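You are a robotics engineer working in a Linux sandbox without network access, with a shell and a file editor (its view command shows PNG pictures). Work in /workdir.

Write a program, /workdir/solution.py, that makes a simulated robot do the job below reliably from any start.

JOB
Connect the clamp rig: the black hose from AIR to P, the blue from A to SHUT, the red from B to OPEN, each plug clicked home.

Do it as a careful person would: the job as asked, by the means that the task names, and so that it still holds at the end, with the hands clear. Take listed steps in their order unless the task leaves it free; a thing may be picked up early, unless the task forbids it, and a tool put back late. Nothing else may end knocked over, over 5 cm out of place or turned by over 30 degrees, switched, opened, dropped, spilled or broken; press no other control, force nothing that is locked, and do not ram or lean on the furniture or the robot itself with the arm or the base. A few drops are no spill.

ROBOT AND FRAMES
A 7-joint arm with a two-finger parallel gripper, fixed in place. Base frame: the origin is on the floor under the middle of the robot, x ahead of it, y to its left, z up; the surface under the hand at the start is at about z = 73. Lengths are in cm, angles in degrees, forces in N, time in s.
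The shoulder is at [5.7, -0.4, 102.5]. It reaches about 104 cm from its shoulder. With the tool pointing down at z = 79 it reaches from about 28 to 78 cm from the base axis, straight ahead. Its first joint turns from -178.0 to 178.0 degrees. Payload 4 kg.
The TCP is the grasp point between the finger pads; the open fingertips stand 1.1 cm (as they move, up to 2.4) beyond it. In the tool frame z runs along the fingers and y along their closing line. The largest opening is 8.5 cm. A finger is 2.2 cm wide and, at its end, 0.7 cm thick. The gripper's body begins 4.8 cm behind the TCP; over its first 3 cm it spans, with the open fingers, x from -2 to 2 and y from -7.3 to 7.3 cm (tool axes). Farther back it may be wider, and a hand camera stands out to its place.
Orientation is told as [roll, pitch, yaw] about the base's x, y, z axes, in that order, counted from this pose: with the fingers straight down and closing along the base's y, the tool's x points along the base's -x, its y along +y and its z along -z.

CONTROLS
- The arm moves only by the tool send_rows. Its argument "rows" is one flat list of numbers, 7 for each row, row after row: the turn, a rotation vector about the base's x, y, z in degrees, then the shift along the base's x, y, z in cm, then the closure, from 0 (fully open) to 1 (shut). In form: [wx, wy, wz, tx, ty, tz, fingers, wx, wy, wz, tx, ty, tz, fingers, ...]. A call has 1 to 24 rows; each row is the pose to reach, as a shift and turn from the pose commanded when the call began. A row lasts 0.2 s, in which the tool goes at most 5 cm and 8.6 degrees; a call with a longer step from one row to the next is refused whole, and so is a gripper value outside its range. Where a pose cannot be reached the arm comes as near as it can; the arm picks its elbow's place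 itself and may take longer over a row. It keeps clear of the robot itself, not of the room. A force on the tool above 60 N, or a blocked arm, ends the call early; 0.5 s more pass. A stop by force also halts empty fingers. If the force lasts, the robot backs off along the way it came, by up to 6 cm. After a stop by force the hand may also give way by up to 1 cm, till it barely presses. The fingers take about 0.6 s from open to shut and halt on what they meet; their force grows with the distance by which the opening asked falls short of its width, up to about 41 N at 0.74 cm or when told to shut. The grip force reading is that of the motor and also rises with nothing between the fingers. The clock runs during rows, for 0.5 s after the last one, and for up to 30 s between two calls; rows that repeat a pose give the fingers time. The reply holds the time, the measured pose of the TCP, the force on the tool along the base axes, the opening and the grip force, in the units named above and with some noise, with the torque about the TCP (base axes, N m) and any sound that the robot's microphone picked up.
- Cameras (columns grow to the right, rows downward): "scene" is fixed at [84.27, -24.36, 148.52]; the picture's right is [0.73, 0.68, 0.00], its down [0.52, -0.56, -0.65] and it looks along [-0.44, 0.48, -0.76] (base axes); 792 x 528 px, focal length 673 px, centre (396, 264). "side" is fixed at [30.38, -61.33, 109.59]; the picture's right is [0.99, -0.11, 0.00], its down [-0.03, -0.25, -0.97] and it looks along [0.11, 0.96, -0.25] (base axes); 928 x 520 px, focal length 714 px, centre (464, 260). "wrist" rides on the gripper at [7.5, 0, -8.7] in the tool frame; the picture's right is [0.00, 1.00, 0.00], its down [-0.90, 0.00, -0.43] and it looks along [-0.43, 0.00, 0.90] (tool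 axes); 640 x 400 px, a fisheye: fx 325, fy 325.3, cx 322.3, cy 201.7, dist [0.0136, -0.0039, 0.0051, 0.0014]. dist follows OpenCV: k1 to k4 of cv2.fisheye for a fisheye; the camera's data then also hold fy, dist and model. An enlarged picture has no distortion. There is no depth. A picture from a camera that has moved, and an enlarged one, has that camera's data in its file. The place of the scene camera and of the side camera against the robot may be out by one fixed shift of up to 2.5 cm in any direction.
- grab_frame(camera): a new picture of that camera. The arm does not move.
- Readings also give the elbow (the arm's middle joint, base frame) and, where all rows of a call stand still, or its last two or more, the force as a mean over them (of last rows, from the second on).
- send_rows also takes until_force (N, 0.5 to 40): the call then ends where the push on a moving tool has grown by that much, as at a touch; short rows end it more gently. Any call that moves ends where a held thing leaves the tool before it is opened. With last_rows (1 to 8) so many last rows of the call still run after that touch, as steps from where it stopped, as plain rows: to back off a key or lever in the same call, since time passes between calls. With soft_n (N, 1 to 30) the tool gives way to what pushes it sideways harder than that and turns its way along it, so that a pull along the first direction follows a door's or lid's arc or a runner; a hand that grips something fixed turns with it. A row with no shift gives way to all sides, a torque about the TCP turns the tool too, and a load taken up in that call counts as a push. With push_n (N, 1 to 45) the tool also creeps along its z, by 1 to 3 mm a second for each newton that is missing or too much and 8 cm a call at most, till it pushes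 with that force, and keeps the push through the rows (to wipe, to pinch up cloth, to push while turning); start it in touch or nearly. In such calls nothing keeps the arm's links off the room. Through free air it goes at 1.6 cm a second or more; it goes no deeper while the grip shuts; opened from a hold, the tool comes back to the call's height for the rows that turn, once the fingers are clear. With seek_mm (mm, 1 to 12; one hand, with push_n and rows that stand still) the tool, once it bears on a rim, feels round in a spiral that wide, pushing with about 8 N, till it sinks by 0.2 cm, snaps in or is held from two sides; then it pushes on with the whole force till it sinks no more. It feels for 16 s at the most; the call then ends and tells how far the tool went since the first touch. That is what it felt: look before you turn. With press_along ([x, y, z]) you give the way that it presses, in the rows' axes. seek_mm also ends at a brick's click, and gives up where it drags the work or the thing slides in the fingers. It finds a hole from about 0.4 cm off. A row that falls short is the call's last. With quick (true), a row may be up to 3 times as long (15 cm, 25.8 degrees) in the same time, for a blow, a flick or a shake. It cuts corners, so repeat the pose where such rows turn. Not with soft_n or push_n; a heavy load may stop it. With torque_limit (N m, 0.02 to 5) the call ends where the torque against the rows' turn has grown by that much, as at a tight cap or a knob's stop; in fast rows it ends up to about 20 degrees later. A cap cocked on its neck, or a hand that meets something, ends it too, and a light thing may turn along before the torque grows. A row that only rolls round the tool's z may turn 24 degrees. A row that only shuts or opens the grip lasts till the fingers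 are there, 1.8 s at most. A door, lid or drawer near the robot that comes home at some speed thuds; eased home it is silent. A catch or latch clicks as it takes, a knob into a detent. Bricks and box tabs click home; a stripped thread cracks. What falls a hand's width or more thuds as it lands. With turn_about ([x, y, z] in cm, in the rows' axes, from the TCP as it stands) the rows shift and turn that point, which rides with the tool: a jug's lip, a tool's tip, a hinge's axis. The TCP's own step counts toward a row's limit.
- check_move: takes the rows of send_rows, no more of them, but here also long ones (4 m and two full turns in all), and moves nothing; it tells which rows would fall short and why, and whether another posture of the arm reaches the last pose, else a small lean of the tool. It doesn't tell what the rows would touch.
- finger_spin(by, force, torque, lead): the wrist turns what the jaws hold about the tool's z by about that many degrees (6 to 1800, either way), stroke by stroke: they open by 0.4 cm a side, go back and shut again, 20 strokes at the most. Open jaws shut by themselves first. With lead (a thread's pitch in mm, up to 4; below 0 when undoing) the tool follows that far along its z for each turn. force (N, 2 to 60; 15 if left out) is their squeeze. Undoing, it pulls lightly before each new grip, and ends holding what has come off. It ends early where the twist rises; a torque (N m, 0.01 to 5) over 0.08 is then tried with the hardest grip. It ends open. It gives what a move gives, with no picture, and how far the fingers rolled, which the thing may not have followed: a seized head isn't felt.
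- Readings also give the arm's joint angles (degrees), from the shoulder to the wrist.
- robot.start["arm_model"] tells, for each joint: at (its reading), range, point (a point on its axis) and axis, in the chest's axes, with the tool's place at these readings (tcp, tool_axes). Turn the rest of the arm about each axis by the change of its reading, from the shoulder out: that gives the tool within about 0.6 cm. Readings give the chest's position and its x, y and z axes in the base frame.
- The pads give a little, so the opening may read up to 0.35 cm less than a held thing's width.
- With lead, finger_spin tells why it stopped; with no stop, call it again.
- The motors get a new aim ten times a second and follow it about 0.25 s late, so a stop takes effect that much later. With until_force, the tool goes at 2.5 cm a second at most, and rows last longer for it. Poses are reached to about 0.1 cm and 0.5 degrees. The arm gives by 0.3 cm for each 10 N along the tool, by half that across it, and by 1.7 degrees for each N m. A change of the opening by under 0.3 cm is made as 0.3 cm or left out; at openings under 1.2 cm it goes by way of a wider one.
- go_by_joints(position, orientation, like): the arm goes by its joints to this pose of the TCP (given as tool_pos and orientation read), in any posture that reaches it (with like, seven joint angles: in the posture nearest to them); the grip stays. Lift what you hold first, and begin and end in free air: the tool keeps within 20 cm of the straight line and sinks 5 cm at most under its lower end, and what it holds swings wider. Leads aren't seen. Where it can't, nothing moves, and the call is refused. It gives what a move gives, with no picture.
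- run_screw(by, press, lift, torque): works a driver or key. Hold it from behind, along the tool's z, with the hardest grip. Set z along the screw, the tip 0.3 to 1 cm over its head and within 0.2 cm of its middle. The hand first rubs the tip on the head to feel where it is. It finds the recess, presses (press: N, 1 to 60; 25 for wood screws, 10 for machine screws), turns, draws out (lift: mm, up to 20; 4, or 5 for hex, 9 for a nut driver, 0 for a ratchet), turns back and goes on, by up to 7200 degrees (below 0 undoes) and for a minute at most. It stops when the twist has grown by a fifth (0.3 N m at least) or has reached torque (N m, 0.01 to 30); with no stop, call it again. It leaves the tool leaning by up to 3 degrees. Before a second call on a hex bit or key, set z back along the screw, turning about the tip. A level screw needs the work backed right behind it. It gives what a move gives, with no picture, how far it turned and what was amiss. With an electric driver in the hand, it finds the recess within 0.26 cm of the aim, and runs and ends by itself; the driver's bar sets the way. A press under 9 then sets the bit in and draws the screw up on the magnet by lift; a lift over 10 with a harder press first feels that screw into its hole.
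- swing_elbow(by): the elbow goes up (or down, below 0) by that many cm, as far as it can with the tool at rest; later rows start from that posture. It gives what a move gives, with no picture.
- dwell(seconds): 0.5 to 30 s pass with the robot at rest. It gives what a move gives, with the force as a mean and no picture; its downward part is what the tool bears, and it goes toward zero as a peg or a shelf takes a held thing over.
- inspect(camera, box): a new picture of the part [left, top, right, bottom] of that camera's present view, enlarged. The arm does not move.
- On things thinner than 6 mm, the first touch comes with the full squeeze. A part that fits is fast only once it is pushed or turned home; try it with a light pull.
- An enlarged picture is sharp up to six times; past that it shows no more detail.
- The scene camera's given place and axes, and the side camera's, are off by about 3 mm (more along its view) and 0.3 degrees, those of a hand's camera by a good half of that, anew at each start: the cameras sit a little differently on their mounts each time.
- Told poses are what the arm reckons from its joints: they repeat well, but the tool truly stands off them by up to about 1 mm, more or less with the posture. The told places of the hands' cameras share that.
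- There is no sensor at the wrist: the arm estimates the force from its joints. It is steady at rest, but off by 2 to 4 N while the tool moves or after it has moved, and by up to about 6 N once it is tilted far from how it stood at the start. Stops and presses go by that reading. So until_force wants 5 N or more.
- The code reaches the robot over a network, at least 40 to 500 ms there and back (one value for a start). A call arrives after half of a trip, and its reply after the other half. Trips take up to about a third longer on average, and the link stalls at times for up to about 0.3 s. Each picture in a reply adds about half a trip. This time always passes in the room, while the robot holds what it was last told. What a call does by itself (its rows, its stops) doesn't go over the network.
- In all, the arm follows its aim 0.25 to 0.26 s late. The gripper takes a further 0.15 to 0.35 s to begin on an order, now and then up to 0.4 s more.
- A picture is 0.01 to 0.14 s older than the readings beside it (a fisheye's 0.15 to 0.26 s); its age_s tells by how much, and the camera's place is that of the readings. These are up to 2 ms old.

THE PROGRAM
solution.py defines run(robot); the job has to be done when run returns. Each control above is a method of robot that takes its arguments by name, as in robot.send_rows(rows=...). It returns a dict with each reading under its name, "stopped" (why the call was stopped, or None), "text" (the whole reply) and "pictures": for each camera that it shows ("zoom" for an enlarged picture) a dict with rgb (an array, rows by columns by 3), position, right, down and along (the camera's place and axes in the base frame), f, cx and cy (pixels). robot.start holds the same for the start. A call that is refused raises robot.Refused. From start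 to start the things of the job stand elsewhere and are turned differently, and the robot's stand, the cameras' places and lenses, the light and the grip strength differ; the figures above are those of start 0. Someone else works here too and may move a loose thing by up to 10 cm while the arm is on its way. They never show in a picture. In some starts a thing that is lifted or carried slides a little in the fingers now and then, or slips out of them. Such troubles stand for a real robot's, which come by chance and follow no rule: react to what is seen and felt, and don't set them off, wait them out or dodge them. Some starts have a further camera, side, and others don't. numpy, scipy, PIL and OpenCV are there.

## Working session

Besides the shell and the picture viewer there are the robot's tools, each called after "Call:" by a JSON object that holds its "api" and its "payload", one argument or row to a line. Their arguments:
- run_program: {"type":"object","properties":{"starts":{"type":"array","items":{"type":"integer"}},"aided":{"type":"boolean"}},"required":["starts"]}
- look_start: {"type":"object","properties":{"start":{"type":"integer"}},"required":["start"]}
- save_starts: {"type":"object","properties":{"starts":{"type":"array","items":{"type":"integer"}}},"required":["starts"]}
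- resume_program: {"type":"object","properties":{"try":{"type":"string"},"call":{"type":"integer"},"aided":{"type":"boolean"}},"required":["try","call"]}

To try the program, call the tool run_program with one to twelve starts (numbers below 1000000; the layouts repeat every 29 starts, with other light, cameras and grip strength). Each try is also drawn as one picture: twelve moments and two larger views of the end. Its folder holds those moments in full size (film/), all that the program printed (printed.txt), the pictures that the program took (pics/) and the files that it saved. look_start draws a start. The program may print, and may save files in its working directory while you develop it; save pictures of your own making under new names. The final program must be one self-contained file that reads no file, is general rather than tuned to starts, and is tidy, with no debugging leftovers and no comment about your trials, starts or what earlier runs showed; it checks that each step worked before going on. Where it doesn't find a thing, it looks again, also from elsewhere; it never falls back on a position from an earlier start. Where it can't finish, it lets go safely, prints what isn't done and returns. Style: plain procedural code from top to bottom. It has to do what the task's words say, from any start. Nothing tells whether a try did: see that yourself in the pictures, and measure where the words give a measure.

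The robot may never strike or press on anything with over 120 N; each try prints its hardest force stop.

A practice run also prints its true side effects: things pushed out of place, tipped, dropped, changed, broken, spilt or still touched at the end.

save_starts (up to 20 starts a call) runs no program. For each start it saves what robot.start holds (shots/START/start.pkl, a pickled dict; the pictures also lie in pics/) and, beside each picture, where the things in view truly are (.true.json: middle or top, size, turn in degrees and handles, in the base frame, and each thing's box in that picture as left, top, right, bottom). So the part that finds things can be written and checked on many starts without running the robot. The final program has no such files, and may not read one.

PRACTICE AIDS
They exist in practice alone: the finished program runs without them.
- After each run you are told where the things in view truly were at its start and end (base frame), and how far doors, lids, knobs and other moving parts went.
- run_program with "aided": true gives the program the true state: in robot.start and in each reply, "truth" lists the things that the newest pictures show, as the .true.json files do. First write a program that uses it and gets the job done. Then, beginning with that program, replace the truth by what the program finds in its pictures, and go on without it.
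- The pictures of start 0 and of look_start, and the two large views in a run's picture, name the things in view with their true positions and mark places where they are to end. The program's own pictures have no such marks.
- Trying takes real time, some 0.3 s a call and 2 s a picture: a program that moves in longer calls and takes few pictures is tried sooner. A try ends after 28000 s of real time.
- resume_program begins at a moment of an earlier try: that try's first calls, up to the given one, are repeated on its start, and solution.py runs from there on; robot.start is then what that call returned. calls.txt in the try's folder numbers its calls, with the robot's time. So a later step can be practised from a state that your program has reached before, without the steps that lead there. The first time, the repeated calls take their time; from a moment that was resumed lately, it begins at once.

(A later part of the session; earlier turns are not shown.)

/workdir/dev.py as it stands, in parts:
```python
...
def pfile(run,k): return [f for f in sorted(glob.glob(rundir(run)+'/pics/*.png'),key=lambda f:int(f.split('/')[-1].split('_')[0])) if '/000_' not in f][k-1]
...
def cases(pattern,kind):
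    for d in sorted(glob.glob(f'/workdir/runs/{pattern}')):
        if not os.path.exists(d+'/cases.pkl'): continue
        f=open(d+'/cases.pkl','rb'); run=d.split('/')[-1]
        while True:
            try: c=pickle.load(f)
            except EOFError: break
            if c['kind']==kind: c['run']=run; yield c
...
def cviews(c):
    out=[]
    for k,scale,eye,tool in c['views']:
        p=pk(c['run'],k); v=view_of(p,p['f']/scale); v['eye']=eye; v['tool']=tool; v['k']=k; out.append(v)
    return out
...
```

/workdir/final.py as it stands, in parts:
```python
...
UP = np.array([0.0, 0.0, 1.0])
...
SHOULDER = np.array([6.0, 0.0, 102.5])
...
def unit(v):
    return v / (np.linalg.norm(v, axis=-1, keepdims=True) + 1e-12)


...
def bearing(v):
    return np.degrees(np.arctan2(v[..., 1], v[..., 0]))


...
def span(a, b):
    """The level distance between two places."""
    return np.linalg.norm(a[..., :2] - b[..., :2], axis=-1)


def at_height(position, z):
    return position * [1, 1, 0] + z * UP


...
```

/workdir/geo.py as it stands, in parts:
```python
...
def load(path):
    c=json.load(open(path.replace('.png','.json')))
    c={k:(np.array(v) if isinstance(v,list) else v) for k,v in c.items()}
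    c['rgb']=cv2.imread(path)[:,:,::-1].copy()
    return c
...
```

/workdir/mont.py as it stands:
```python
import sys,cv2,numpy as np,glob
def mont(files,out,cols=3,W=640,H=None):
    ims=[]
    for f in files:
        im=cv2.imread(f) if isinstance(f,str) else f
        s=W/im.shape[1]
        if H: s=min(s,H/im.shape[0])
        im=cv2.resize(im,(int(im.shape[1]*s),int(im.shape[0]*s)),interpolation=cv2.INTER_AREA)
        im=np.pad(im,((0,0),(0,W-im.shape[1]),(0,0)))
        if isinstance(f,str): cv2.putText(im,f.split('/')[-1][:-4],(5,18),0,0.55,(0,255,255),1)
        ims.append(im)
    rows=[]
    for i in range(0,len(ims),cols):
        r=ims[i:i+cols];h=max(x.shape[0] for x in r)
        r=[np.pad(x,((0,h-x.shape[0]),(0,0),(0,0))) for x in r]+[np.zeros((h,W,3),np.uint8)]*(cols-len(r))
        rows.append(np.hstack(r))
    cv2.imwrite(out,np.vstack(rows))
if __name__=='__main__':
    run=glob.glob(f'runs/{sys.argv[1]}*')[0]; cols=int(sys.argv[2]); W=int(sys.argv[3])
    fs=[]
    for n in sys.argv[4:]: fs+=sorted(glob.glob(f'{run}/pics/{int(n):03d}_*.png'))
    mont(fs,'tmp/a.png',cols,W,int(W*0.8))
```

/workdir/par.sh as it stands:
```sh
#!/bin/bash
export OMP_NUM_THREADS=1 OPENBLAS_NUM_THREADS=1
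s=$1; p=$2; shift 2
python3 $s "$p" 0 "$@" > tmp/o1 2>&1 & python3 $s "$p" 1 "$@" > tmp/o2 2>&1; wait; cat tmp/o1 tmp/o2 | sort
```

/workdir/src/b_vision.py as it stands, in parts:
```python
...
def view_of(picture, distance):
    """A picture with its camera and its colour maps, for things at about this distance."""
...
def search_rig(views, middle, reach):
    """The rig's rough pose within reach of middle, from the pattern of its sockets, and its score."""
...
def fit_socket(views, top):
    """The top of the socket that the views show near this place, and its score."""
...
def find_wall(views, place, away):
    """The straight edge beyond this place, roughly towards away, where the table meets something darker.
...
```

View /workdir/tmp/a.png

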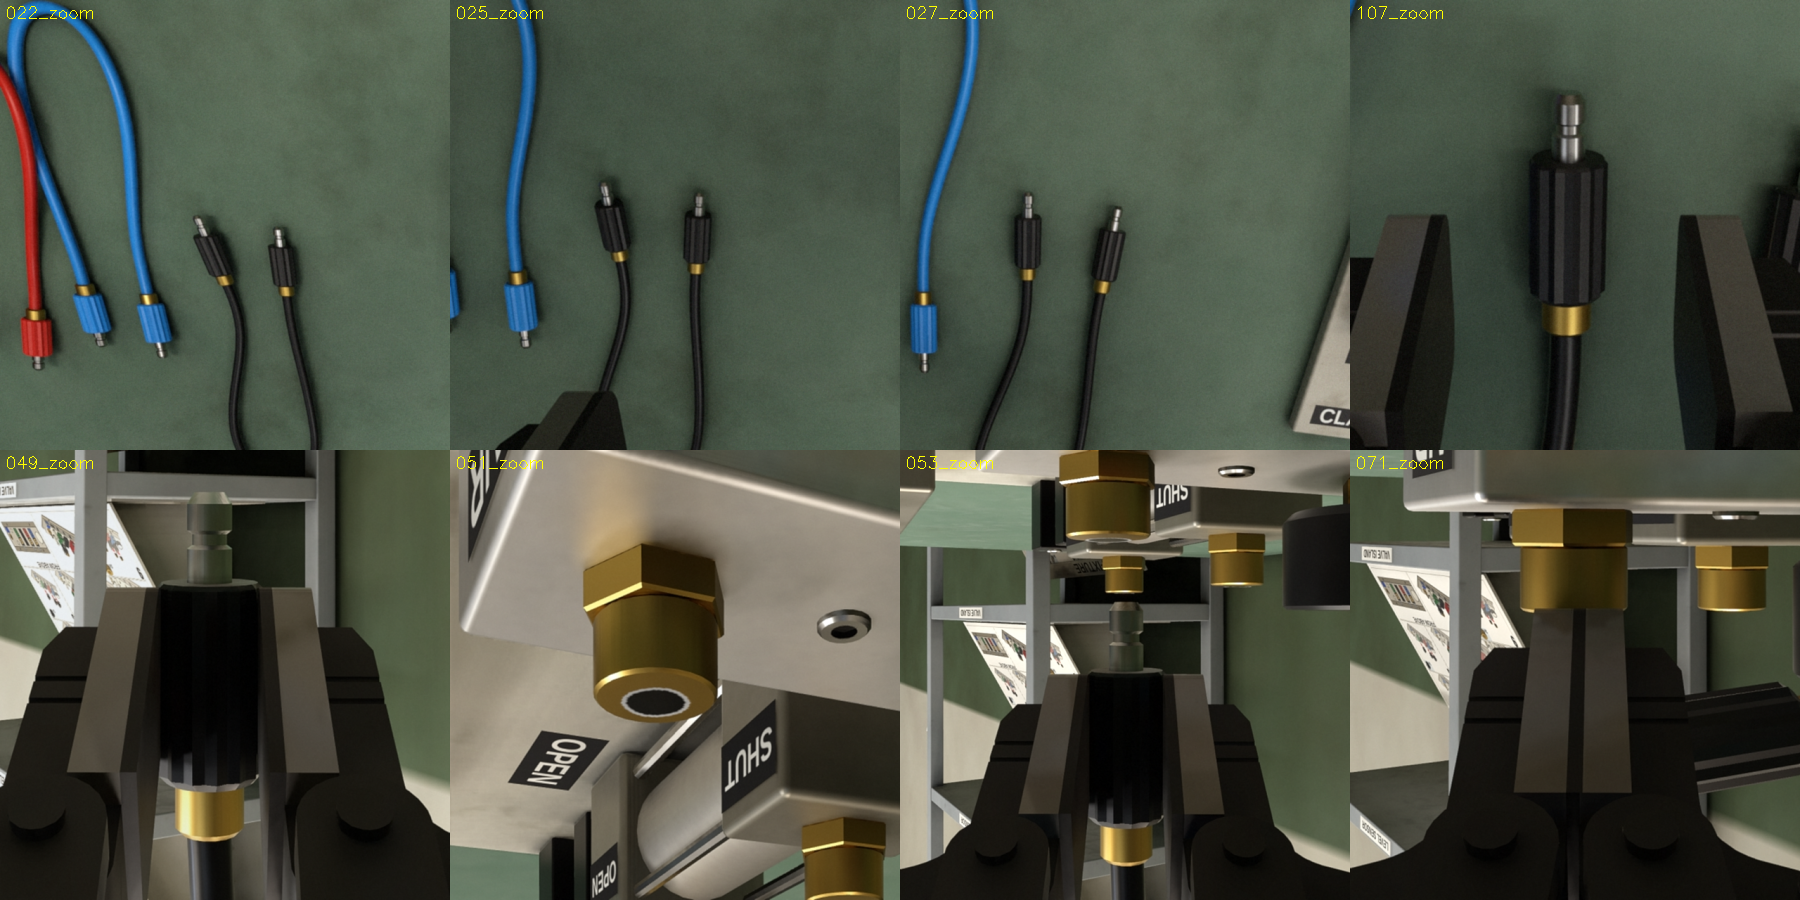

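```bash
cd /workdir; for d in runs/01[56]_*; do echo $(basename $d) $(grep -o "wall .*" $d/log.txt | tr -d ' ' | sed 's/wall//'); done
cat > t31.py <<'E'
from dev import *
import dev
pat=sys.argv[1]; part=int(sys.argv[2])
runs=sorted(glob.glob('runs/'+pat))
for n,d in enumerate(runs):
    if n%2!=part: continue
    run=d.split('/')[-1]
    seated=[t for c in cases(run,'seated') for l in c['truth'] for t in l if 'plug' in t['name'] and t.get('tilt',0)<3 and 80.0<t['centre'][2]<80.8]
    held={c['views'][0][0]:c for c in cases(run,'held')}
    for c in cases(run,'socket'):
        ts=[t['centre'] for t in seated if span(np.array(t['centre']),c['top'])<1]
        if not ts: continue
        true=np.median(ts,0); true[2]=79.0 if true[2]<80.4 else 79.6
        h=held[c['views'][-1][0]]; p,R=h['views'][0][3]; hold=h['found'][0]; q=p+R@(hold[0]+0.25*hold[1])
        tq=[t for t in h['truth'][[k for k in range(len(h['truth']))][0]] if 0]
        cand=[np.array(t['centre']) for l in h['truth'] for t in l if t['name']==h['colour']+' plug']; tq=min(cand,key=lambda t:np.linalg.norm(t-q))
        est,m=c['found']
        if len(sys.argv)>3: est,m=fit_socket(cviews(c),c['top'])
        e=(est-true)-(q-tq); sight=unit(at_height(est-c['views'][-1][2],0))
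        print(f"{np.degrees(np.arctan2(hold[1][0],hold[1][2])):3.0f} along{e@sight:+.2f} side{e@np.cross(UP,sight):+.2f} z{(est-true)[2]:+.2f} plugz{(q-tq)[2]:+.2f} prior{(est-c['top'])@sight:+.2f} {(est-c['top'])@np.cross(UP,sight):+.2f} plugal{(q-tq)@sight:+.2f} m{m:.2f}",run,c['views'][-1][0],'***' if np.hypot(*e[:2])>0.25 else '')
E
./par.sh t31.py "01[56]_*" | sort -n
```

```text
015_start1 (135,32.5) (136,32.2) None None (136,32.3)
015_start17 (89,59.7) (86,61.0) None (85,61.7) None
015_start2 None None None None
015_start22 (88,64.9) None None None None None None None
015_start28 (3,62.2) (2,62.0) (4,61.6) (2,61.9) (5,61.1)
015_start6 (138,30.3) (137,30.7) (138,30.1)
016_start10 (88,50.7) (90,48.7) (90,48.5)
016_start11 None None None
016_start12 (90,58.3) None None
016_start13 None None None
016_start17 (88,60.3) None (87,61.0) (87,61.0) (87,61.0) (87,61.0) (87,61.0) (87,61.0) (87,61.0) (87,61.0)
016_start22 (88,64.3) None None None
016_start3 (89,59.1) (86,61.2) (87,60.9)
016_start4 None None None
016_start5 (135,33.4) (137,31.5) (137,31.8)
016_start7 (90,58.8) (93,57.1) (92,57.0)
016_start8 (126,16.7) None None (96,53.9) (82,62.7) (97,52.7) (97,53.4) None
016_start9 (88,55.2) (87,56.2) (85,57.4)
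 32 along+0.01 side+0.06 z+0.03 plugz+0.05 prior-0.07 +0.07 plugal+0.05 m0.70 015_start22 57 
 32 along+0.01 side-0.07 z+0.02 plugz+0.01 prior+0.00 +0.00 plugal-0.08 m0.69 016_start11 70 
 32 along+0.09 side+0.06 z+0.00 plugz+0.03 prior+0.14 -0.11 plugal+0.04 m0.65 016_start9 84 
 33 along+0.05 side+0.02 z+0.17 plugz+0.19 prior+0.01 +0.09 plugal+0.21 m0.58 016_start7 71 
 33 along+0.07 side+0.04 z-0.04 plugz-0.02 prior-0.23 -0.19 plugal-0.10 m0.61 015_start1 24 
 33 along+0.09 side+0.04 z-0.06 plugz-0.05 prior+0.11 -0.06 plugal+0.04 m0.56 015_start2 83 
 33 along+0.22 side-0.05 z-0.14 plugz-0.07 prior+0.17 +0.01 plugal-0.01 m0.63 016_start4 70 
 33 along-0.03 side-0.06 z+0.03 plugz-0.00 prior-0.34 +0.01 plugal-0.13 m0.55 016_start5 71 
 34 along+0.07 side+0.06 z-0.03 plugz-0.10 prior-0.06 -0.28 plugal-0.16 m0.58 016_start9 38 
 34 along-0.07 side-0.01 z+0.03 plugz-0.05 prior-0.28 -0.35 plugal-0.04 m0.61 016_start5 24 
 35 along+0.09 side-0.04 z+0.14 plugz+0.09 prior-0.16 +0.09 plugal-0.05 m0.69 016_start22 57 
 36 along-0.02 side+0.06 z+0.14 plugz+0.10 prior-0.07 -0.04 plugal-0.01 m0.47 016_start22 80 
 37 along+0.01 side+0.07 z-0.03 plugz-0.03 prior-0.02 +0.03 plugal-0.10 m0.56 016_start17 47 
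 38 along+0.02 side+0.02 z-0.02 plugz-0.05 prior+0.13 +0.05 plugal+0.01 m0.61 016_start4 14 
 38 along+0.04 side-0.00 z+0.00 plugz-0.08 prior-0.03 -0.02 plugal-0.11 m0.63 015_start1 27 
 38 along+0.16 side+0.02 z-0.07 plugz-0.09 prior+0.12 +0.05 plugal-0.04 m0.60 016_start4 47 
 38 along+0.18 side+0.06 z-0.03 plugz-0.05 prior+0.01 +0.02 plugal-0.13 m0.70 016_start11 47 
 38 along+0.18 side-0.00 z-0.07 plugz-0.08 prior-0.32 -0.00 plugal-0.16 m0.61 015_start1 14 
 39 along+0.01 side-0.04 z-0.08 plugz-0.09 prior-0.18 -0.06 plugal-0.09 m0.57 016_start3 47 
 39 along+0.01 side-0.08 z-0.02 plugz+0.02 prior-0.02 -0.32 plugal-0.16 m0.57 016_start8 84 
 39 along+0.02 side-0.01 z+0.02 plugz+0.01 prior+0.18 -0.17 plugal+0.06 m0.67 016_start9 61 
 39 along+0.08 side-0.02 z+0.06 plugz+0.01 prior+0.01 +0.14 plugal+0.02 m0.57 015_start22 24 
 39 along+0.08 side-0.02 z-0.11 plugz-0.04 prior+0.12 +0.11 plugal-0.20 m0.60 016_start3 24 
 39 along+0.09 side+0.02 z+0.06 plugz+0.04 prior-0.07 +0.06 plugal-0.03 m0.57 016_start17 14 
 39 along+0.09 side-0.00 z+0.24 plugz+0.22 prior+0.02 +0.33 plugal+0.16 m0.65 016_start7 48 
 39 along+0.09 side-0.02 z+0.03 plugz+0.01 prior+0.09 +0.25 plugal+0.08 m0.60 016_start22 24 
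 39 along+0.10 side+0.03 z+0.23 plugz+0.22 prior+0.40 -0.29 plugal+0.24 m0.53 016_start7 38 
 39 along+0.11 side-0.02 z+0.04 plugz+0.05 prior+0.23 -0.06 plugal+0.05 m0.50 015_start6 47 
 39 along+0.17 side-0.03 z-0.13 plugz-0.06 prior-0.05 -0.13 plugal-0.29 m0.62 016_start12 47 
 39 along+0.18 side+0.01 z+0.04 plugz+0.06 prior+0.09 +0.25 plugal-0.01 m0.59 015_start22 34 
 39 along+0.20 side+0.06 z-0.11 plugz-0.02 prior+0.29 +0.05 plugal+0.10 m0.62 015_start2 24 
 39 along+0.23 side-0.03 z-0.01 plugz-0.03 prior-0.02 +0.07 plugal-0.15 m0.57 016_start11 14 
 39 along+0.24 side-0.02 z-0.07 plugz-0.05 prior+0.02 +0.09 plugal-0.19 m0.57 016_start11 24 
 39 along+3.18 side+3.08 z+0.07 plugz+6.06 prior+0.01 +0.11 plugal-3.15 m0.52 015_start17 30 ***
 39 along-0.04 side+0.06 z-0.04 plugz-0.13 prior-0.04 +0.22 plugal-0.20 m0.51 016_start3 37 
 40 along+0.01 side+0.02 z-0.03 plugz-0.11 prior-0.19 +0.07 plugal-0.15 m0.61 015_start1 111 
 40 along+0.03 side+0.06 z+0.06 plugz+0.02 prior-0.08 +0.06 plugal+0.02 m0.56 015_start17 14 
 40 along+0.03 side-0.04 z-0.01 plugz-0.11 prior-0.14 -0.01 plugal-0.10 m0.58 016_start13 24 
 40 along+0.05 side+0.04 z-0.14 plugz-0.14 prior+0.15 +0.28 plugal-0.13 m0.58 016_start12 70 
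 40 along+0.06 side+0.03 z-0.07 plugz-0.12 prior+0.16 -0.21 plugal-0.19 m0.51 015_start28 103 
 40 along+0.08 side+0.00 z+0.02 plugz+0.04 prior+0.18 -0.04 plugal+0.08 m0.57 016_start10 70 
 40 along+0.08 side+0.02 z-0.01 plugz-0.01 prior-0.15 -0.01 plugal+0.07 m0.60 015_start2 27 
 40 along+0.10 side+0.01 z-0.04 plugz-0.08 prior-0.06 -0.10 plugal-0.13 m0.55 016_start9 51 
 40 along+0.11 side-0.00 z-0.00 plugz-0.07 prior-0.25 +0.04 plugal-0.20 m0.57 016_start5 47 
 40 along+0.16 side+0.01 z+0.22 plugz+0.23 prior+0.42 -0.29 plugal+0.24 m0.55 016_start7 14 
 40 along+0.17 side-0.09 z-0.12 plugz-0.09 prior+0.06 -0.09 plugal-0.18 m0.71 016_start3 70 
 40 along-0.02 side-0.07 z-0.08 plugz-0.11 prior-0.15 +0.12 plugal-0.23 m0.52 016_start8 61 
 40 along-0.04 side-0.01 z-0.02 plugz-0.01 prior-0.23 +0.17 plugal-0.23 m0.53 016_start8 51 
 41 along+0.03 side+0.08 z-0.10 plugz-0.03 prior-0.00 -0.08 plugal-0.07 m0.49 016_start9 74 
 41 along+0.03 side-0.04 z-0.07 plugz-0.03 prior+0.18 -0.43 plugal-0.06 m0.62 016_start13 14 
 41 along+0.11 side-0.10 z-0.17 plugz-0.12 prior-0.22 -0.14 plugal-0.10 m0.60 015_start28 57 
 41 along+0.14 side-0.07 z+0.01 plugz+0.03 prior+0.18 +0.04 plugal-0.06 m0.59 016_start10 24 
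 41 along+0.15 side+0.05 z-0.06 plugz+0.03 prior+0.13 +0.06 plugal-0.02 m0.50 016_start17 37 
 41 along-0.01 side-0.07 z+0.10 plugz+0.03 prior+0.17 -0.11 plugal+0.09 m0.52 015_start6 24 
 41 along-0.05 side-0.02 z-0.02 plugz-0.05 prior+0.12 -0.19 plugal-0.13 m0.62 016_start8 117 
 42 along+0.25 side+0.01 z-0.11 plugz-0.06 prior+0.18 -0.33 plugal-0.24 m0.65 015_start28 80 ***
 43 along+0.08 side-0.10 z-0.06 plugz-0.02 prior-0.11 +0.07 plugal-0.10 m0.60 016_start13 70 
 43 along+0.14 side-0.02 z+0.00 plugz-0.01 prior+0.08 +0.15 plugal+0.03 m0.55 016_start22 14 
 43 along+0.14 side-0.03 z-0.00 plugz-0.02 prior+0.28 +0.05 plugal-0.01 m0.46 015_start6 60 
 44 along+0.00 side-0.05 z-0.03 plugz-0.07 prior+0.02 +0.08 plugal-0.07 m0.51 016_start11 37 
 44 along+0.05 side-0.00 z-0.03 plugz-0.05 prior+0.03 +0.15 plugal-0.13 m0.52 016_start11 60 
 44 along+0.05 side-0.01 z-0.01 plugz-0.02 prior+0.19 +0.01 plugal+0.04 m0.62 015_start2 37 
 44 along+0.09 side+0.05 z-0.03 plugz+0.01 prior+0.14 -0.35 plugal-0.14 m0.63 016_start13 47 
 44 along+0.10 side-0.05 z+0.03 plugz+0.08 prior+0.24 +0.00 plugal+0.05 m0.50 015_start6 70 
 45 along+0.17 side-0.03 z+0.18 plugz+0.18 prior+0.57 +0.35 plugal+0.23 m0.62 016_start7 24 
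 45 along+0.32 side+0.01 z+0.14 plugz+0.22 prior+0.05 -0.01 plugal+0.13 m0.64 016_start7 25 ***
 45 along-0.00 side+0.04 z+0.30 plugz+0.24 prior+0.30 -0.25 plugal+0.25 m0.51 016_start7 61 
 46 along+0.01 side-0.02 z-0.05 plugz-0.06 prior-0.21 +0.19 plugal-0.32 m0.49 016_start8 74 
 46 along+0.04 side-0.04 z-0.08 plugz-0.09 prior-0.23 +0.06 plugal-0.12 m0.55 015_start28 70 
 46 along+0.07 side-0.08 z-0.00 plugz-0.00 prior+0.21 -0.06 plugal+0.08 m0.58 016_start10 47 
 46 along+0.18 side+0.04 z-0.09 plugz-0.10 prior+0.02 +0.24 plugal-0.21 m0.55 016_start3 60 
 50 along+0.08 side+0.00 z+0.04 plugz-0.02 prior+0.01 -0.02 plugal-0.05 m0.55 016_start4 37 
 50 along+0.13 side+0.04 z-0.03 plugz-0.02 prior+0.11 +0.01 plugal-0.04 m0.53 016_start4 60 
 51 along+0.02 side+0.00 z-0.10 plugz-0.16 prior+0.01 +0.29 plugal-0.15 m0.53 016_start12 37 
 51 along+0.10 side-0.03 z+0.02 plugz-0.06 prior+0.03 +0.03 plugal+0.04 m0.59 015_start2 60 
 51 along+0.11 side+0.02 z-0.02 plugz-0.08 prior+0.02 +0.07 plugal-0.09 m0.69 016_start17 24 
 51 along+0.11 side+0.02 z-0.14 plugz-0.18 prior+0.10 +0.33 plugal-0.13 m0.53 016_start12 60 
 51 along+0.11 side-0.01 z-0.12 plugz-0.20 prior-0.27 +0.07 plugal-0.15 m0.60 016_start12 24 
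 51 along-0.01 side-0.04 z+0.02 plugz-0.03 prior-0.19 -0.08 plugal-0.05 m0.58 016_start9 28 
 52 along+0.04 side-0.06 z-0.06 plugz-0.10 prior-0.26 -0.02 plugal-0.10 m0.58 015_start1 40 
 54 along+0.08 side+0.05 z-0.01 plugz-0.06 prior+0.11 -0.10 plugal-0.06 m0.52 015_start2 50 
 56 along+0.01 side+0.05 z+0.07 plugz+0.02 prior+0.15 -0.09 plugal+0.09 m0.53 016_start10 37 
 56 along+0.05 side+0.03 z+0.00 plugz-0.00 prior+0.07 -0.08 plugal-0.09 m0.51 015_start2 73 
 56 along+0.07 side-0.04 z-0.03 plugz-0.04 prior+0.21 +0.06 plugal+0.01 m0.66 016_start4 24 
 56 along+0.11 side+0.04 z+0.04 plugz+0.01 prior+0.16 +0.01 plugal-0.03 m0.57 016_start10 14 
 56 along-0.03 side+0.08 z-0.13 plugz-0.21 prior-0.22 +0.08 plugal-0.03 m0.57 015_start28 93 
 56 along-0.14 side+0.15 z+0.11 plugz-0.01 prior-0.01 -0.02 plugal-0.09 m0.44 016_start22 47 
 57 along+0.03 side+0.05 z-0.07 plugz-0.06 prior-0.14 +0.11 plugal-0.09 m0.58 015_start1 88 
 58 along+0.11 side+0.05 z-0.16 plugz-0.16 prior-0.24 -0.04 plugal-0.04 m0.64 015_start28 34 
 59 along+0.07 side-0.02 z-0.10 plugz-0.11 prior-0.24 +0.09 plugal-0.22 m0.50 016_start8 107 
 60 along-0.01 side+0.00 z-0.08 plugz-0.12 prior-0.08 +0.16 plugal-0.08 m0.59 016_start3 14 
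 60 along-0.10 side-0.03 z-0.10 plugz-0.18 prior-0.41 -0.17 plugal+0.03 m0.64 016_start5 14 
 61 along+0.00 side+0.01 z-0.08 plugz-0.15 prior+0.38 +0.01 plugal-0.13 m0.56 016_start5 61 
 61 along+0.10 side-0.04 z-0.09 plugz-0.09 prior-0.14 +0.07 plugal-0.06 m0.52 015_start1 101 
 61 along-0.05 side+0.04 z+0.07 plugz+0.07 prior+0.22 +0.04 plugal+0.13 m0.54 015_start6 14 
 61 along-0.33 side-0.00 z+0.08 plugz-0.13 prior-0.68 +0.02 plugal-0.17 m0.51 016_start5 60 ***
 62 along-0.03 side+0.02 z-0.07 plugz-0.10 prior-0.32 -0.04 plugal-0.11 m0.62 016_start5 37 
 63 along+0.11 side+0.02 z+0.01 plugz+0.06 prior+0.31 +0.03 plugal-0.05 m0.47 015_start22 47 
 63 along+0.21 side+0.06 z-0.22 plugz-0.15 prior+0.08 -0.05 plugal-0.15 m0.55 016_start12 14 
 63 along-0.04 side-0.03 z+0.10 plugz+0.07 prior+0.06 -0.05 plugal-0.02 m0.42 015_start6 37 
 63 along-0.04 side-0.04 z+0.08 plugz+0.04 prior+0.09 -0.06 plugal+0.09 m0.52 016_start10 60 
 63 along-0.09 side-0.06 z+0.09 plugz+0.01 prior+0.06 +0.11 plugal-0.05 m0.54 015_start22 90 
 63 along-0.12 side+0.04 z-0.00 plugz-0.08 prior-0.25 +0.01 plugal-0.02 m0.59 016_start13 37 
 64 along+0.02 side+0.01 z-0.04 plugz-0.12 prior-0.25 -0.10 plugal+0.01 m0.54 016_start13 60 
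 64 along-0.62 side+0.06 z+0.27 plugz-0.00 prior-0.43 -0.24 plugal+0.08 m0.57 016_start9 14 ***
 69 along-0.02 side-0.05 z+0.08 plugz+0.06 prior+0.18 +0.04 plugal-0.04 m0.59 016_start22 70 
```

```bash
cd /workdir; python3 - <<'E'
import glob,re,ast
rows=[]
for f in glob.glob('runs/01[56]_*/log.txt'):
    for l in open(f):
        if 'push ' in l:
            m=re.search(r'push (\w+) (\[.*?\]) (\[\(.*?\)\]) (\[.*?\])',l); f0=ast.literal_eval(m[2]); tr=ast.literal_eval(m[3]); fe=ast.literal_eval(m[4])
            d=[x for x,fz in tr if fz-f0[2]>12]
            rows.append((d[0] if d else 9,m[1],max(fz-f0[2] for x,fz in tr),tr[-1][0],round(((fe[0]-f0[0])**2+(fe[1]-f0[1])**2)**.5,1),f.split('/')[1]))
for r in sorted(rows)[:14]: print(r)
print(len(rows), sorted(round(r[2]) for r in rows)); print(sorted(r[3] for r in rows)); print(sorted(r[4] for r in rows))
E
python3 - <<'E'
import sys; sys.path.insert(0,'/workdir')
from dev import *
fs=[]
for r in ('016_start8','016_start11','016_start13','015_start2'): fs+=[pfile(r,k) for k in (1,5,7)]
mont(fs,'/workdir/tmp/a.png',3,600)
E
```

```text
(0.01, 'False', 12.899999999999999, 0.01, 4.0, '015_start2')
(0.37, 'False', 30.2, 2.74, 20.4, '016_start9')
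(0.58, 'True', 25.0, 2.04, 3.0, '015_start22')
(0.62, 'True', 17.7, 1.11, 2.5, '016_start7')
(0.62, 'True', 20.6, 1.17, 2.3, '016_start17')
(0.66, 'True', 18.099999999999998, 1.37, 3.0, '015_start6')
(0.68, 'True', 13.3, 1.13, 4.2, '016_start4')
(0.69, 'True', 19.200000000000003, 1.17, 2.9, '016_start22')
(0.7, 'False', 36.5, 1.29, 12.1, '015_start1')
(0.7, 'True', 15.600000000000001, 1.2, 5.6, '016_start13')
(0.7, 'True', 16.7, 1.29, 2.4, '015_start22')
(0.72, 'True', 17.0, 1.17, 3.0, '015_start22')
(0.72, 'True', 18.0, 1.23, 3.1, '016_start9')
(0.73, 'True', 12.299999999999999, 1.15, 1.8, '016_start7')
104 [11, 11, 11, 12, 12, 12, 12, 12, 12, 12, 12, 13, 13, 13, 13, 13, 13, 13, 13, 13, 13, 13, 14, 14, 14, 14, 14, 14, 14, 14, 14, 14, 14, 14, 14, 14, 14, 14, 14, 14, 14, 14, 14, 14, 14, 14, 15, 15, 15, 15, 15, 15, 15, 15, 15, 15, 15, 15, 15, 15, 15, 15, 15, 15, 16, 16, 16, 16, 16, 16, 16, 16, 16, 16, 16, 16, 16, 16, 16, 16, 16, 16, 17, 17, 17, 17, 17, 17, 17, 17, 17, 17, 18, 18, 18, 18, 18, 19, 19, 21, 21, 25, 30, 36]
[0.01, 1.11, 1.12, 1.12, 1.13, 1.14, 1.15, 1.15, 1.15, 1.15, 1.16, 1.16, 1.16, 1.17, 1.17, 1.17, 1.17, 1.18, 1.18, 1.18, 1.19, 1.19, 1.19, 1.19, 1.19, 1.19, 1.2, 1.2, 1.2, 1.2, 1.2, 1.21, 1.21, 1.21, 1.21, 1.21, 1.21, 1.21, 1.22, 1.22, 1.22, 1.22, 1.22, 1.22, 1.22, 1.22, 1.22, 1.22, 1.22, 1.23, 1.23, 1.23, 1.23, 1.23, 1.23, 1.23, 1.23, 1.23, 1.23, 1.24, 1.24, 1.24, 1.24, 1.24, 1.24, 1.24, 1.24, 1.24, 1.24, 1.24, 1.24, 1.25, 1.25, 1.25, 1.25, 1.26, 1.26, 1.26, 1.27, 1.27, 1.27, 1.28, 1.28, 1.28, 1.28, 1.29, 1.29, 1.29, 1.29, 1.29, 1.3, 1.3, 1.3, 1.31, 1.32, 1.33, 1.34, 1.36, 1.36, 1.37, 1.37, 1.57, 2.04, 2.74]
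[0.0, 0.5, 0.5, 0.6, 0.8, 0.8, 0.9, 0.9, 0.9, 0.9, 1.0, 1.1, 1.2, 1.2, 1.3, 1.3, 1.3, 1.4, 1.4, 1.4, 1.4, 1.4, 1.5, 1.5, 1.5, 1.6, 1.7, 1.7, 1.7, 1.7, 1.8, 1.9, 1.9, 1.9, 1.9, 1.9, 1.9, 2.0, 2.1, 2.1, 2.1, 2.2, 2.2, 2.2, 2.2, 2.2, 2.3, 2.3, 2.3, 2.3, 2.4, 2.4, 2.4, 2.5, 2.5, 2.5, 2.5, 2.6, 2.6, 2.6, 2.6, 2.6, 2.6, 2.8, 2.8, 2.9, 2.9, 2.9, 2.9, 2.9, 3.0, 3.0, 3.0, 3.0, 3.0, 3.0, 3.1, 3.2, 3.2, 3.3, 3.4, 3.4, 3.5, 3.5, 3.6, 3.6, 3.7, 3.7, 3.7, 3.8, 3.9, 4.0, 4.0, 4.1, 4.2, 4.2, 4.3, 4.3, 4.9, 5.2, 5.4, 5.6, 12.1, 20.4]
```

View /workdir/tmp/a.png

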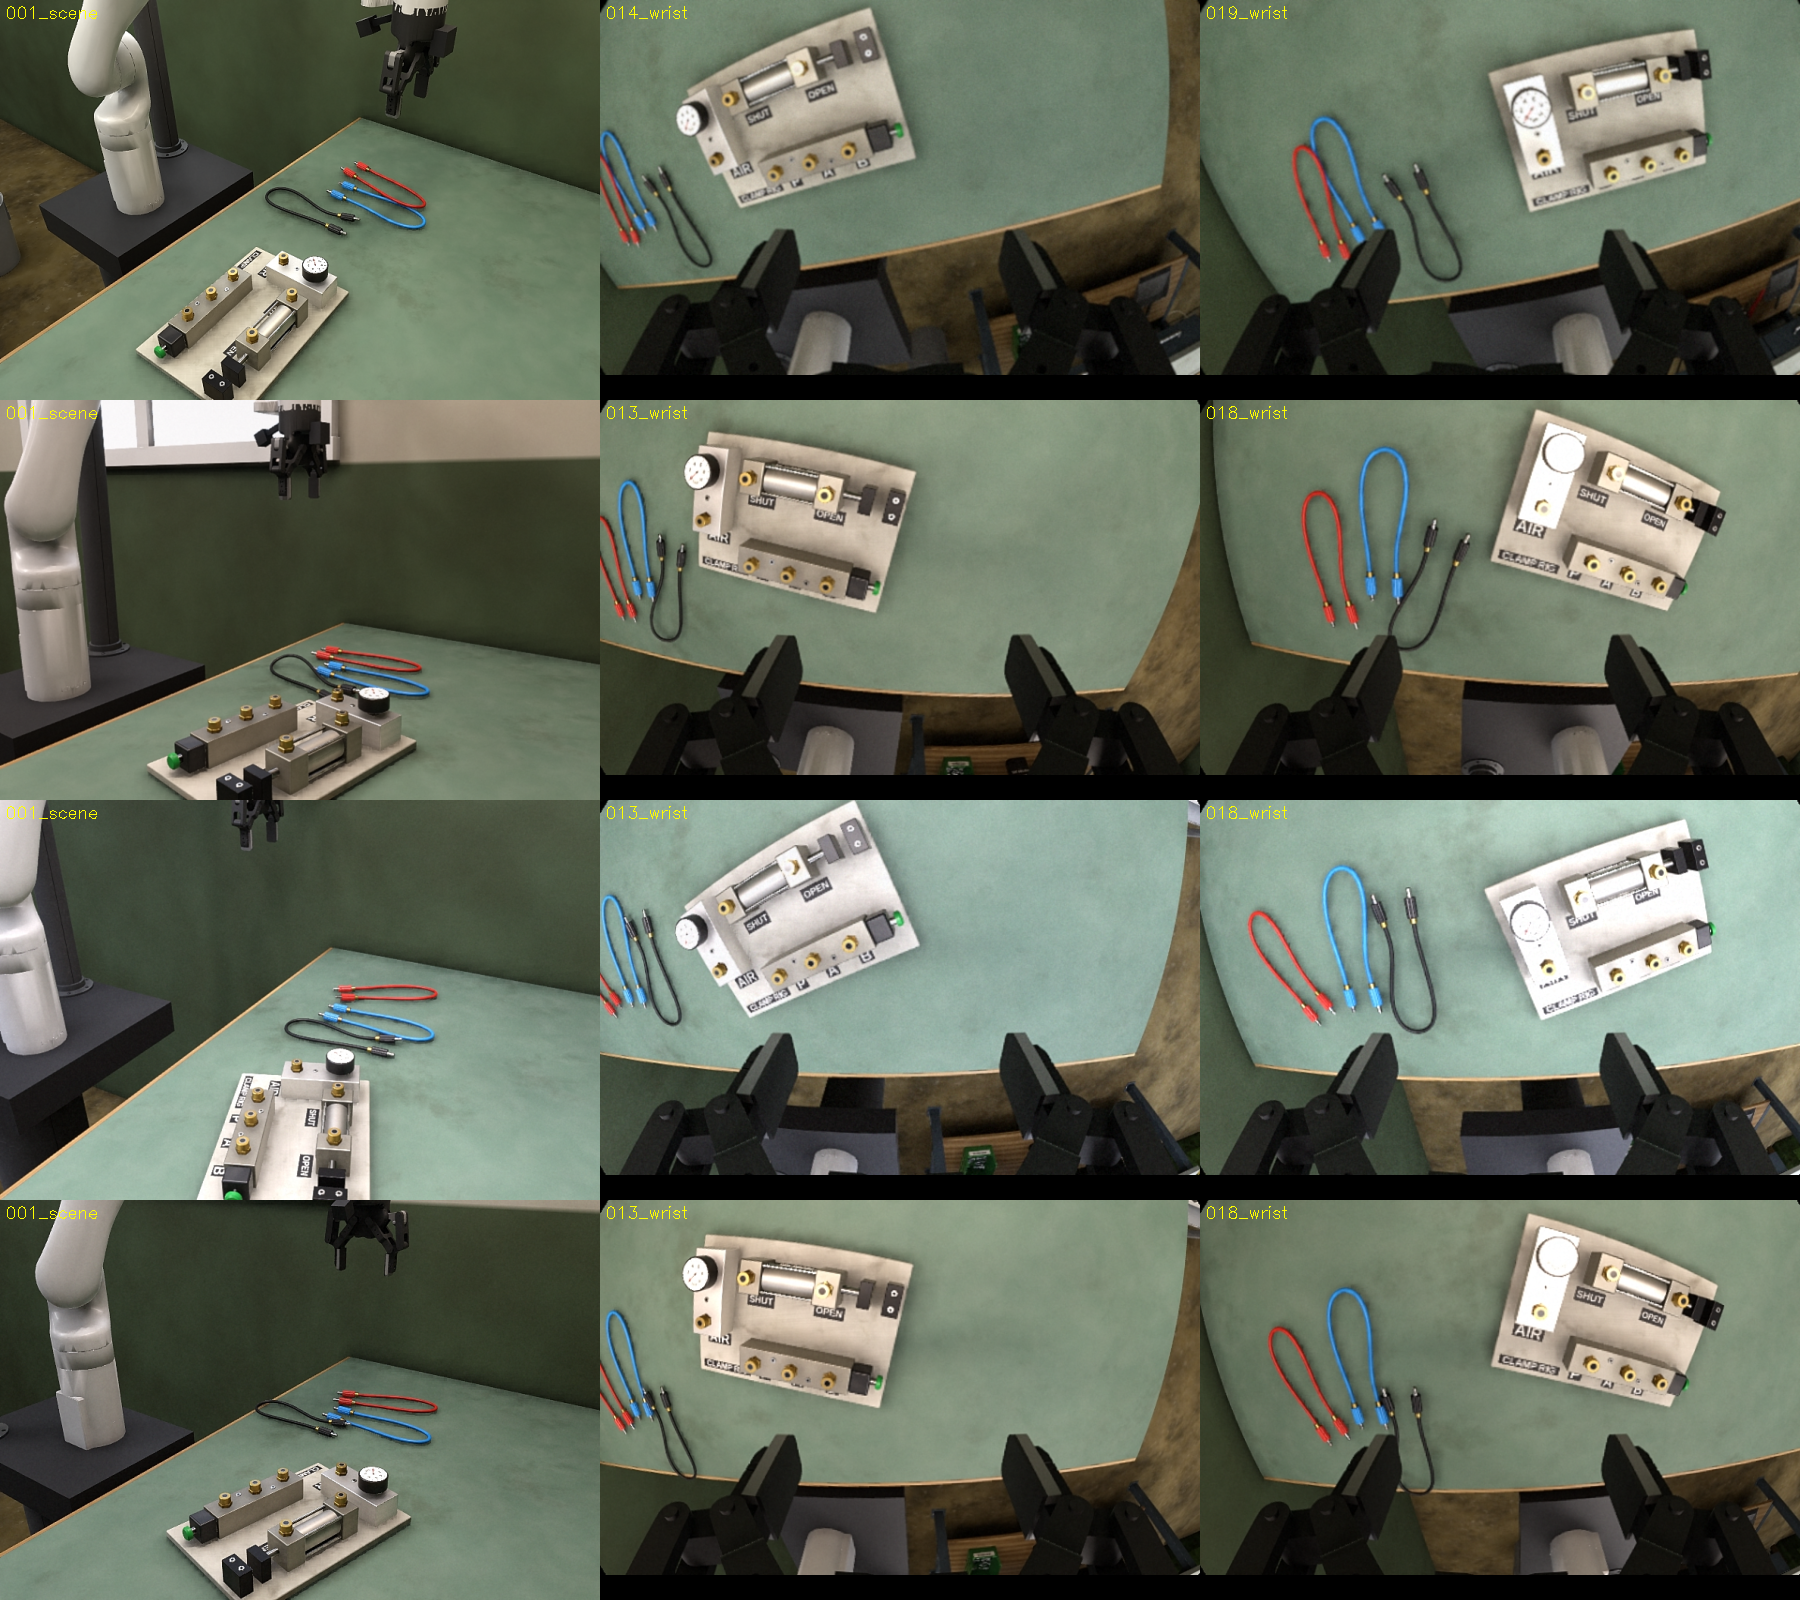

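```bash
cd /workdir; ls shots/0 shots/0/pics; cat > t32.py <<'E'
from dev import *
import dev
part=int(sys.argv[2])
for s in range(part,40,2):
    st=pickle.load(open(f'shots/{s}/start.pkl','rb')); tr=[t for f in glob.glob(f'shots/{s}/pics/*.true.json') for t in (lambda j: j if isinstance(j,list) else j.get('things',j))(json.load(open(f)))]
    rig=[t for t in tr if 'rig' in t['name']]; bl=[t for t in tr if t['name']=='black plug']
    if not rig or not bl: print(f'{s:02d}','no truth',len(rig),len(bl)); continue
    r=np.array(rig[0]['centre']); r[2]=73; place=np.array(bl[0]['centre'])
    p=st['pictures']['scene']; v=view_of(p,np.linalg.norm(p['position']-r)); seen,m=search_rig([v],r,6)
    dev.WALL_MARK=0.05
    w0=find_wall([v],place,bearing(place-r)); v['eye']=v['eye']+(r-seen[:3])-0.5*UP
    w=find_wall([v],place,bearing(place-r))
    dev.WALL_MARK=0.15; ok=find_wall([v],place,bearing(place-r)) is not None
    f=lambda w: w and (round(float(bearing(w[0]))),round(float(w[1]),1))
    print(f'{s:02d}',(r-seen[:3]).round(1),round(m,2),f(w0),f(w),ok,'from shoulder',w and round(w[1]-w[0]@SHOULDER), 'from rig',w and round(w[1]-w[0]@r))
E
./par.sh t32.py x
```

```text
shots/0:
pics
start.pkl

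shots/0/pics:
000_scene.json
000_scene.png
000_scene.true.json
000_side.json
000_side.png
000_side.true.json
000_wrist.json
000_wrist.png
000_wrist.true.json
00 [ 0.5 -0.4 -0.3] 0.71 (91, 59.3) (91, 57.3) True from shoulder 57 from rig 60
01 [-0.2  0.  -0.8] 0.75 (136, 34.3) (136, 32.3) True from shoulder 37 from rig 65
02 no truth 0 6
03 [ 0.3 -0.4 -1.8] 0.74 (90, 61.8) (90, 58.8) True from shoulder 59 from rig 61
04 no truth 0 6
05 [ 0.4 -0.1 -1. ] 0.74 (134, 39.5) (134, 33.5) True from shoulder 38 from rig 65
06 [-0.9 -0.3 -2.2] 0.76 (135, 36.6) (135, 32.6) True from shoulder 37 from rig 58
07 no truth 0 6
08 [ 0.3 -0.9 -1.3] 0.75 (89, 62.3) (89, 58.3) True from shoulder 58 from rig 67
09 [-0.2 -0.6 -1.2] 0.79 (89, 58.0) (89, 53.0) True from shoulder 53 from rig 58
10 [ 0.5  0.1 -0.8] 0.74 (89, 50.2) (89, 49.2) True from shoulder 49 from rig 61
11 no truth 0 6
12 [-0.6  0.8 -2. ] 0.71 (92, 58.9) (90, 57.6) True from shoulder 58 from rig 62
13 no truth 0 6
14 [ 0.2 -0.1 -2.4] 0.74 (90, 68.2) (90, 63.2) True from shoulder 63 from rig 65
15 [ 0.3 -0.1 -1. ] 0.75 (89, 56.4) (91, 52.0) True from shoulder 52 from rig 63
16 no truth 0 6
17 [-0.3  0.7 -1.6] 0.74 (87, 62.8) (87, 60.8) False from shoulder 60 from rig 61
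18 [ 0.2  0.2 -1.7] 0.77 (89, 74.4) (89, 68.4) True from shoulder 68 from rig 63
19 [ 0.3  0.2 -1.1] 0.8 (134, 42.6) (134, 37.6) True from shoulder 42 from rig 62
20 [ 0.4  0.1 -1.8] 0.79 (87, 65.7) (93, 54.1) True from shoulder 54 from rig 63
21 no truth 0 6
22 [-0.4 -0.1 -1.6] 0.76 (89, 70.4) (89, 63.4) True from shoulder 63 from rig 57
23 no truth 0 6
24 no truth 0 6
25 no truth 0 6
26 no truth 0 6
27 [ 0.6  0.9 -1.9] 0.75 (90, 55.0) (88, 55.0) True from shoulder 55 from rig 60
28 no truth 0 6
29 [ 0.3 -0.3 -0.7] 0.73 (91, 59.3) (89, 59.1) True from shoulder 59 from rig 60
30 no truth 0 6
31 no truth 0 6
32 no truth 0 6
33 [-0.2  0.4 -0.8] 0.76 (91, 68.7) (91, 66.7) True from shoulder 67 from rig 66
34 no truth 0 6
35 [-0.  -0.4 -1.8] 0.78 (135, 36.6) (135, 32.6) True from shoulder 37 from rig 58
36 [-0.2  1.  -2.1] 0.73 (90, 60.2) (92, 56.6) True from shoulder 57 from rig 65
37 [ 0.4  0.1 -1.7] 0.76 (89, 62.3) (89, 58.3) True from shoulder 58 from rig 67
38 [-0.1  0.7 -2. ] 0.79 (89, 58.0) (89, 54.0) True from shoulder 54 from rig 59
39 no truth 0 6
```

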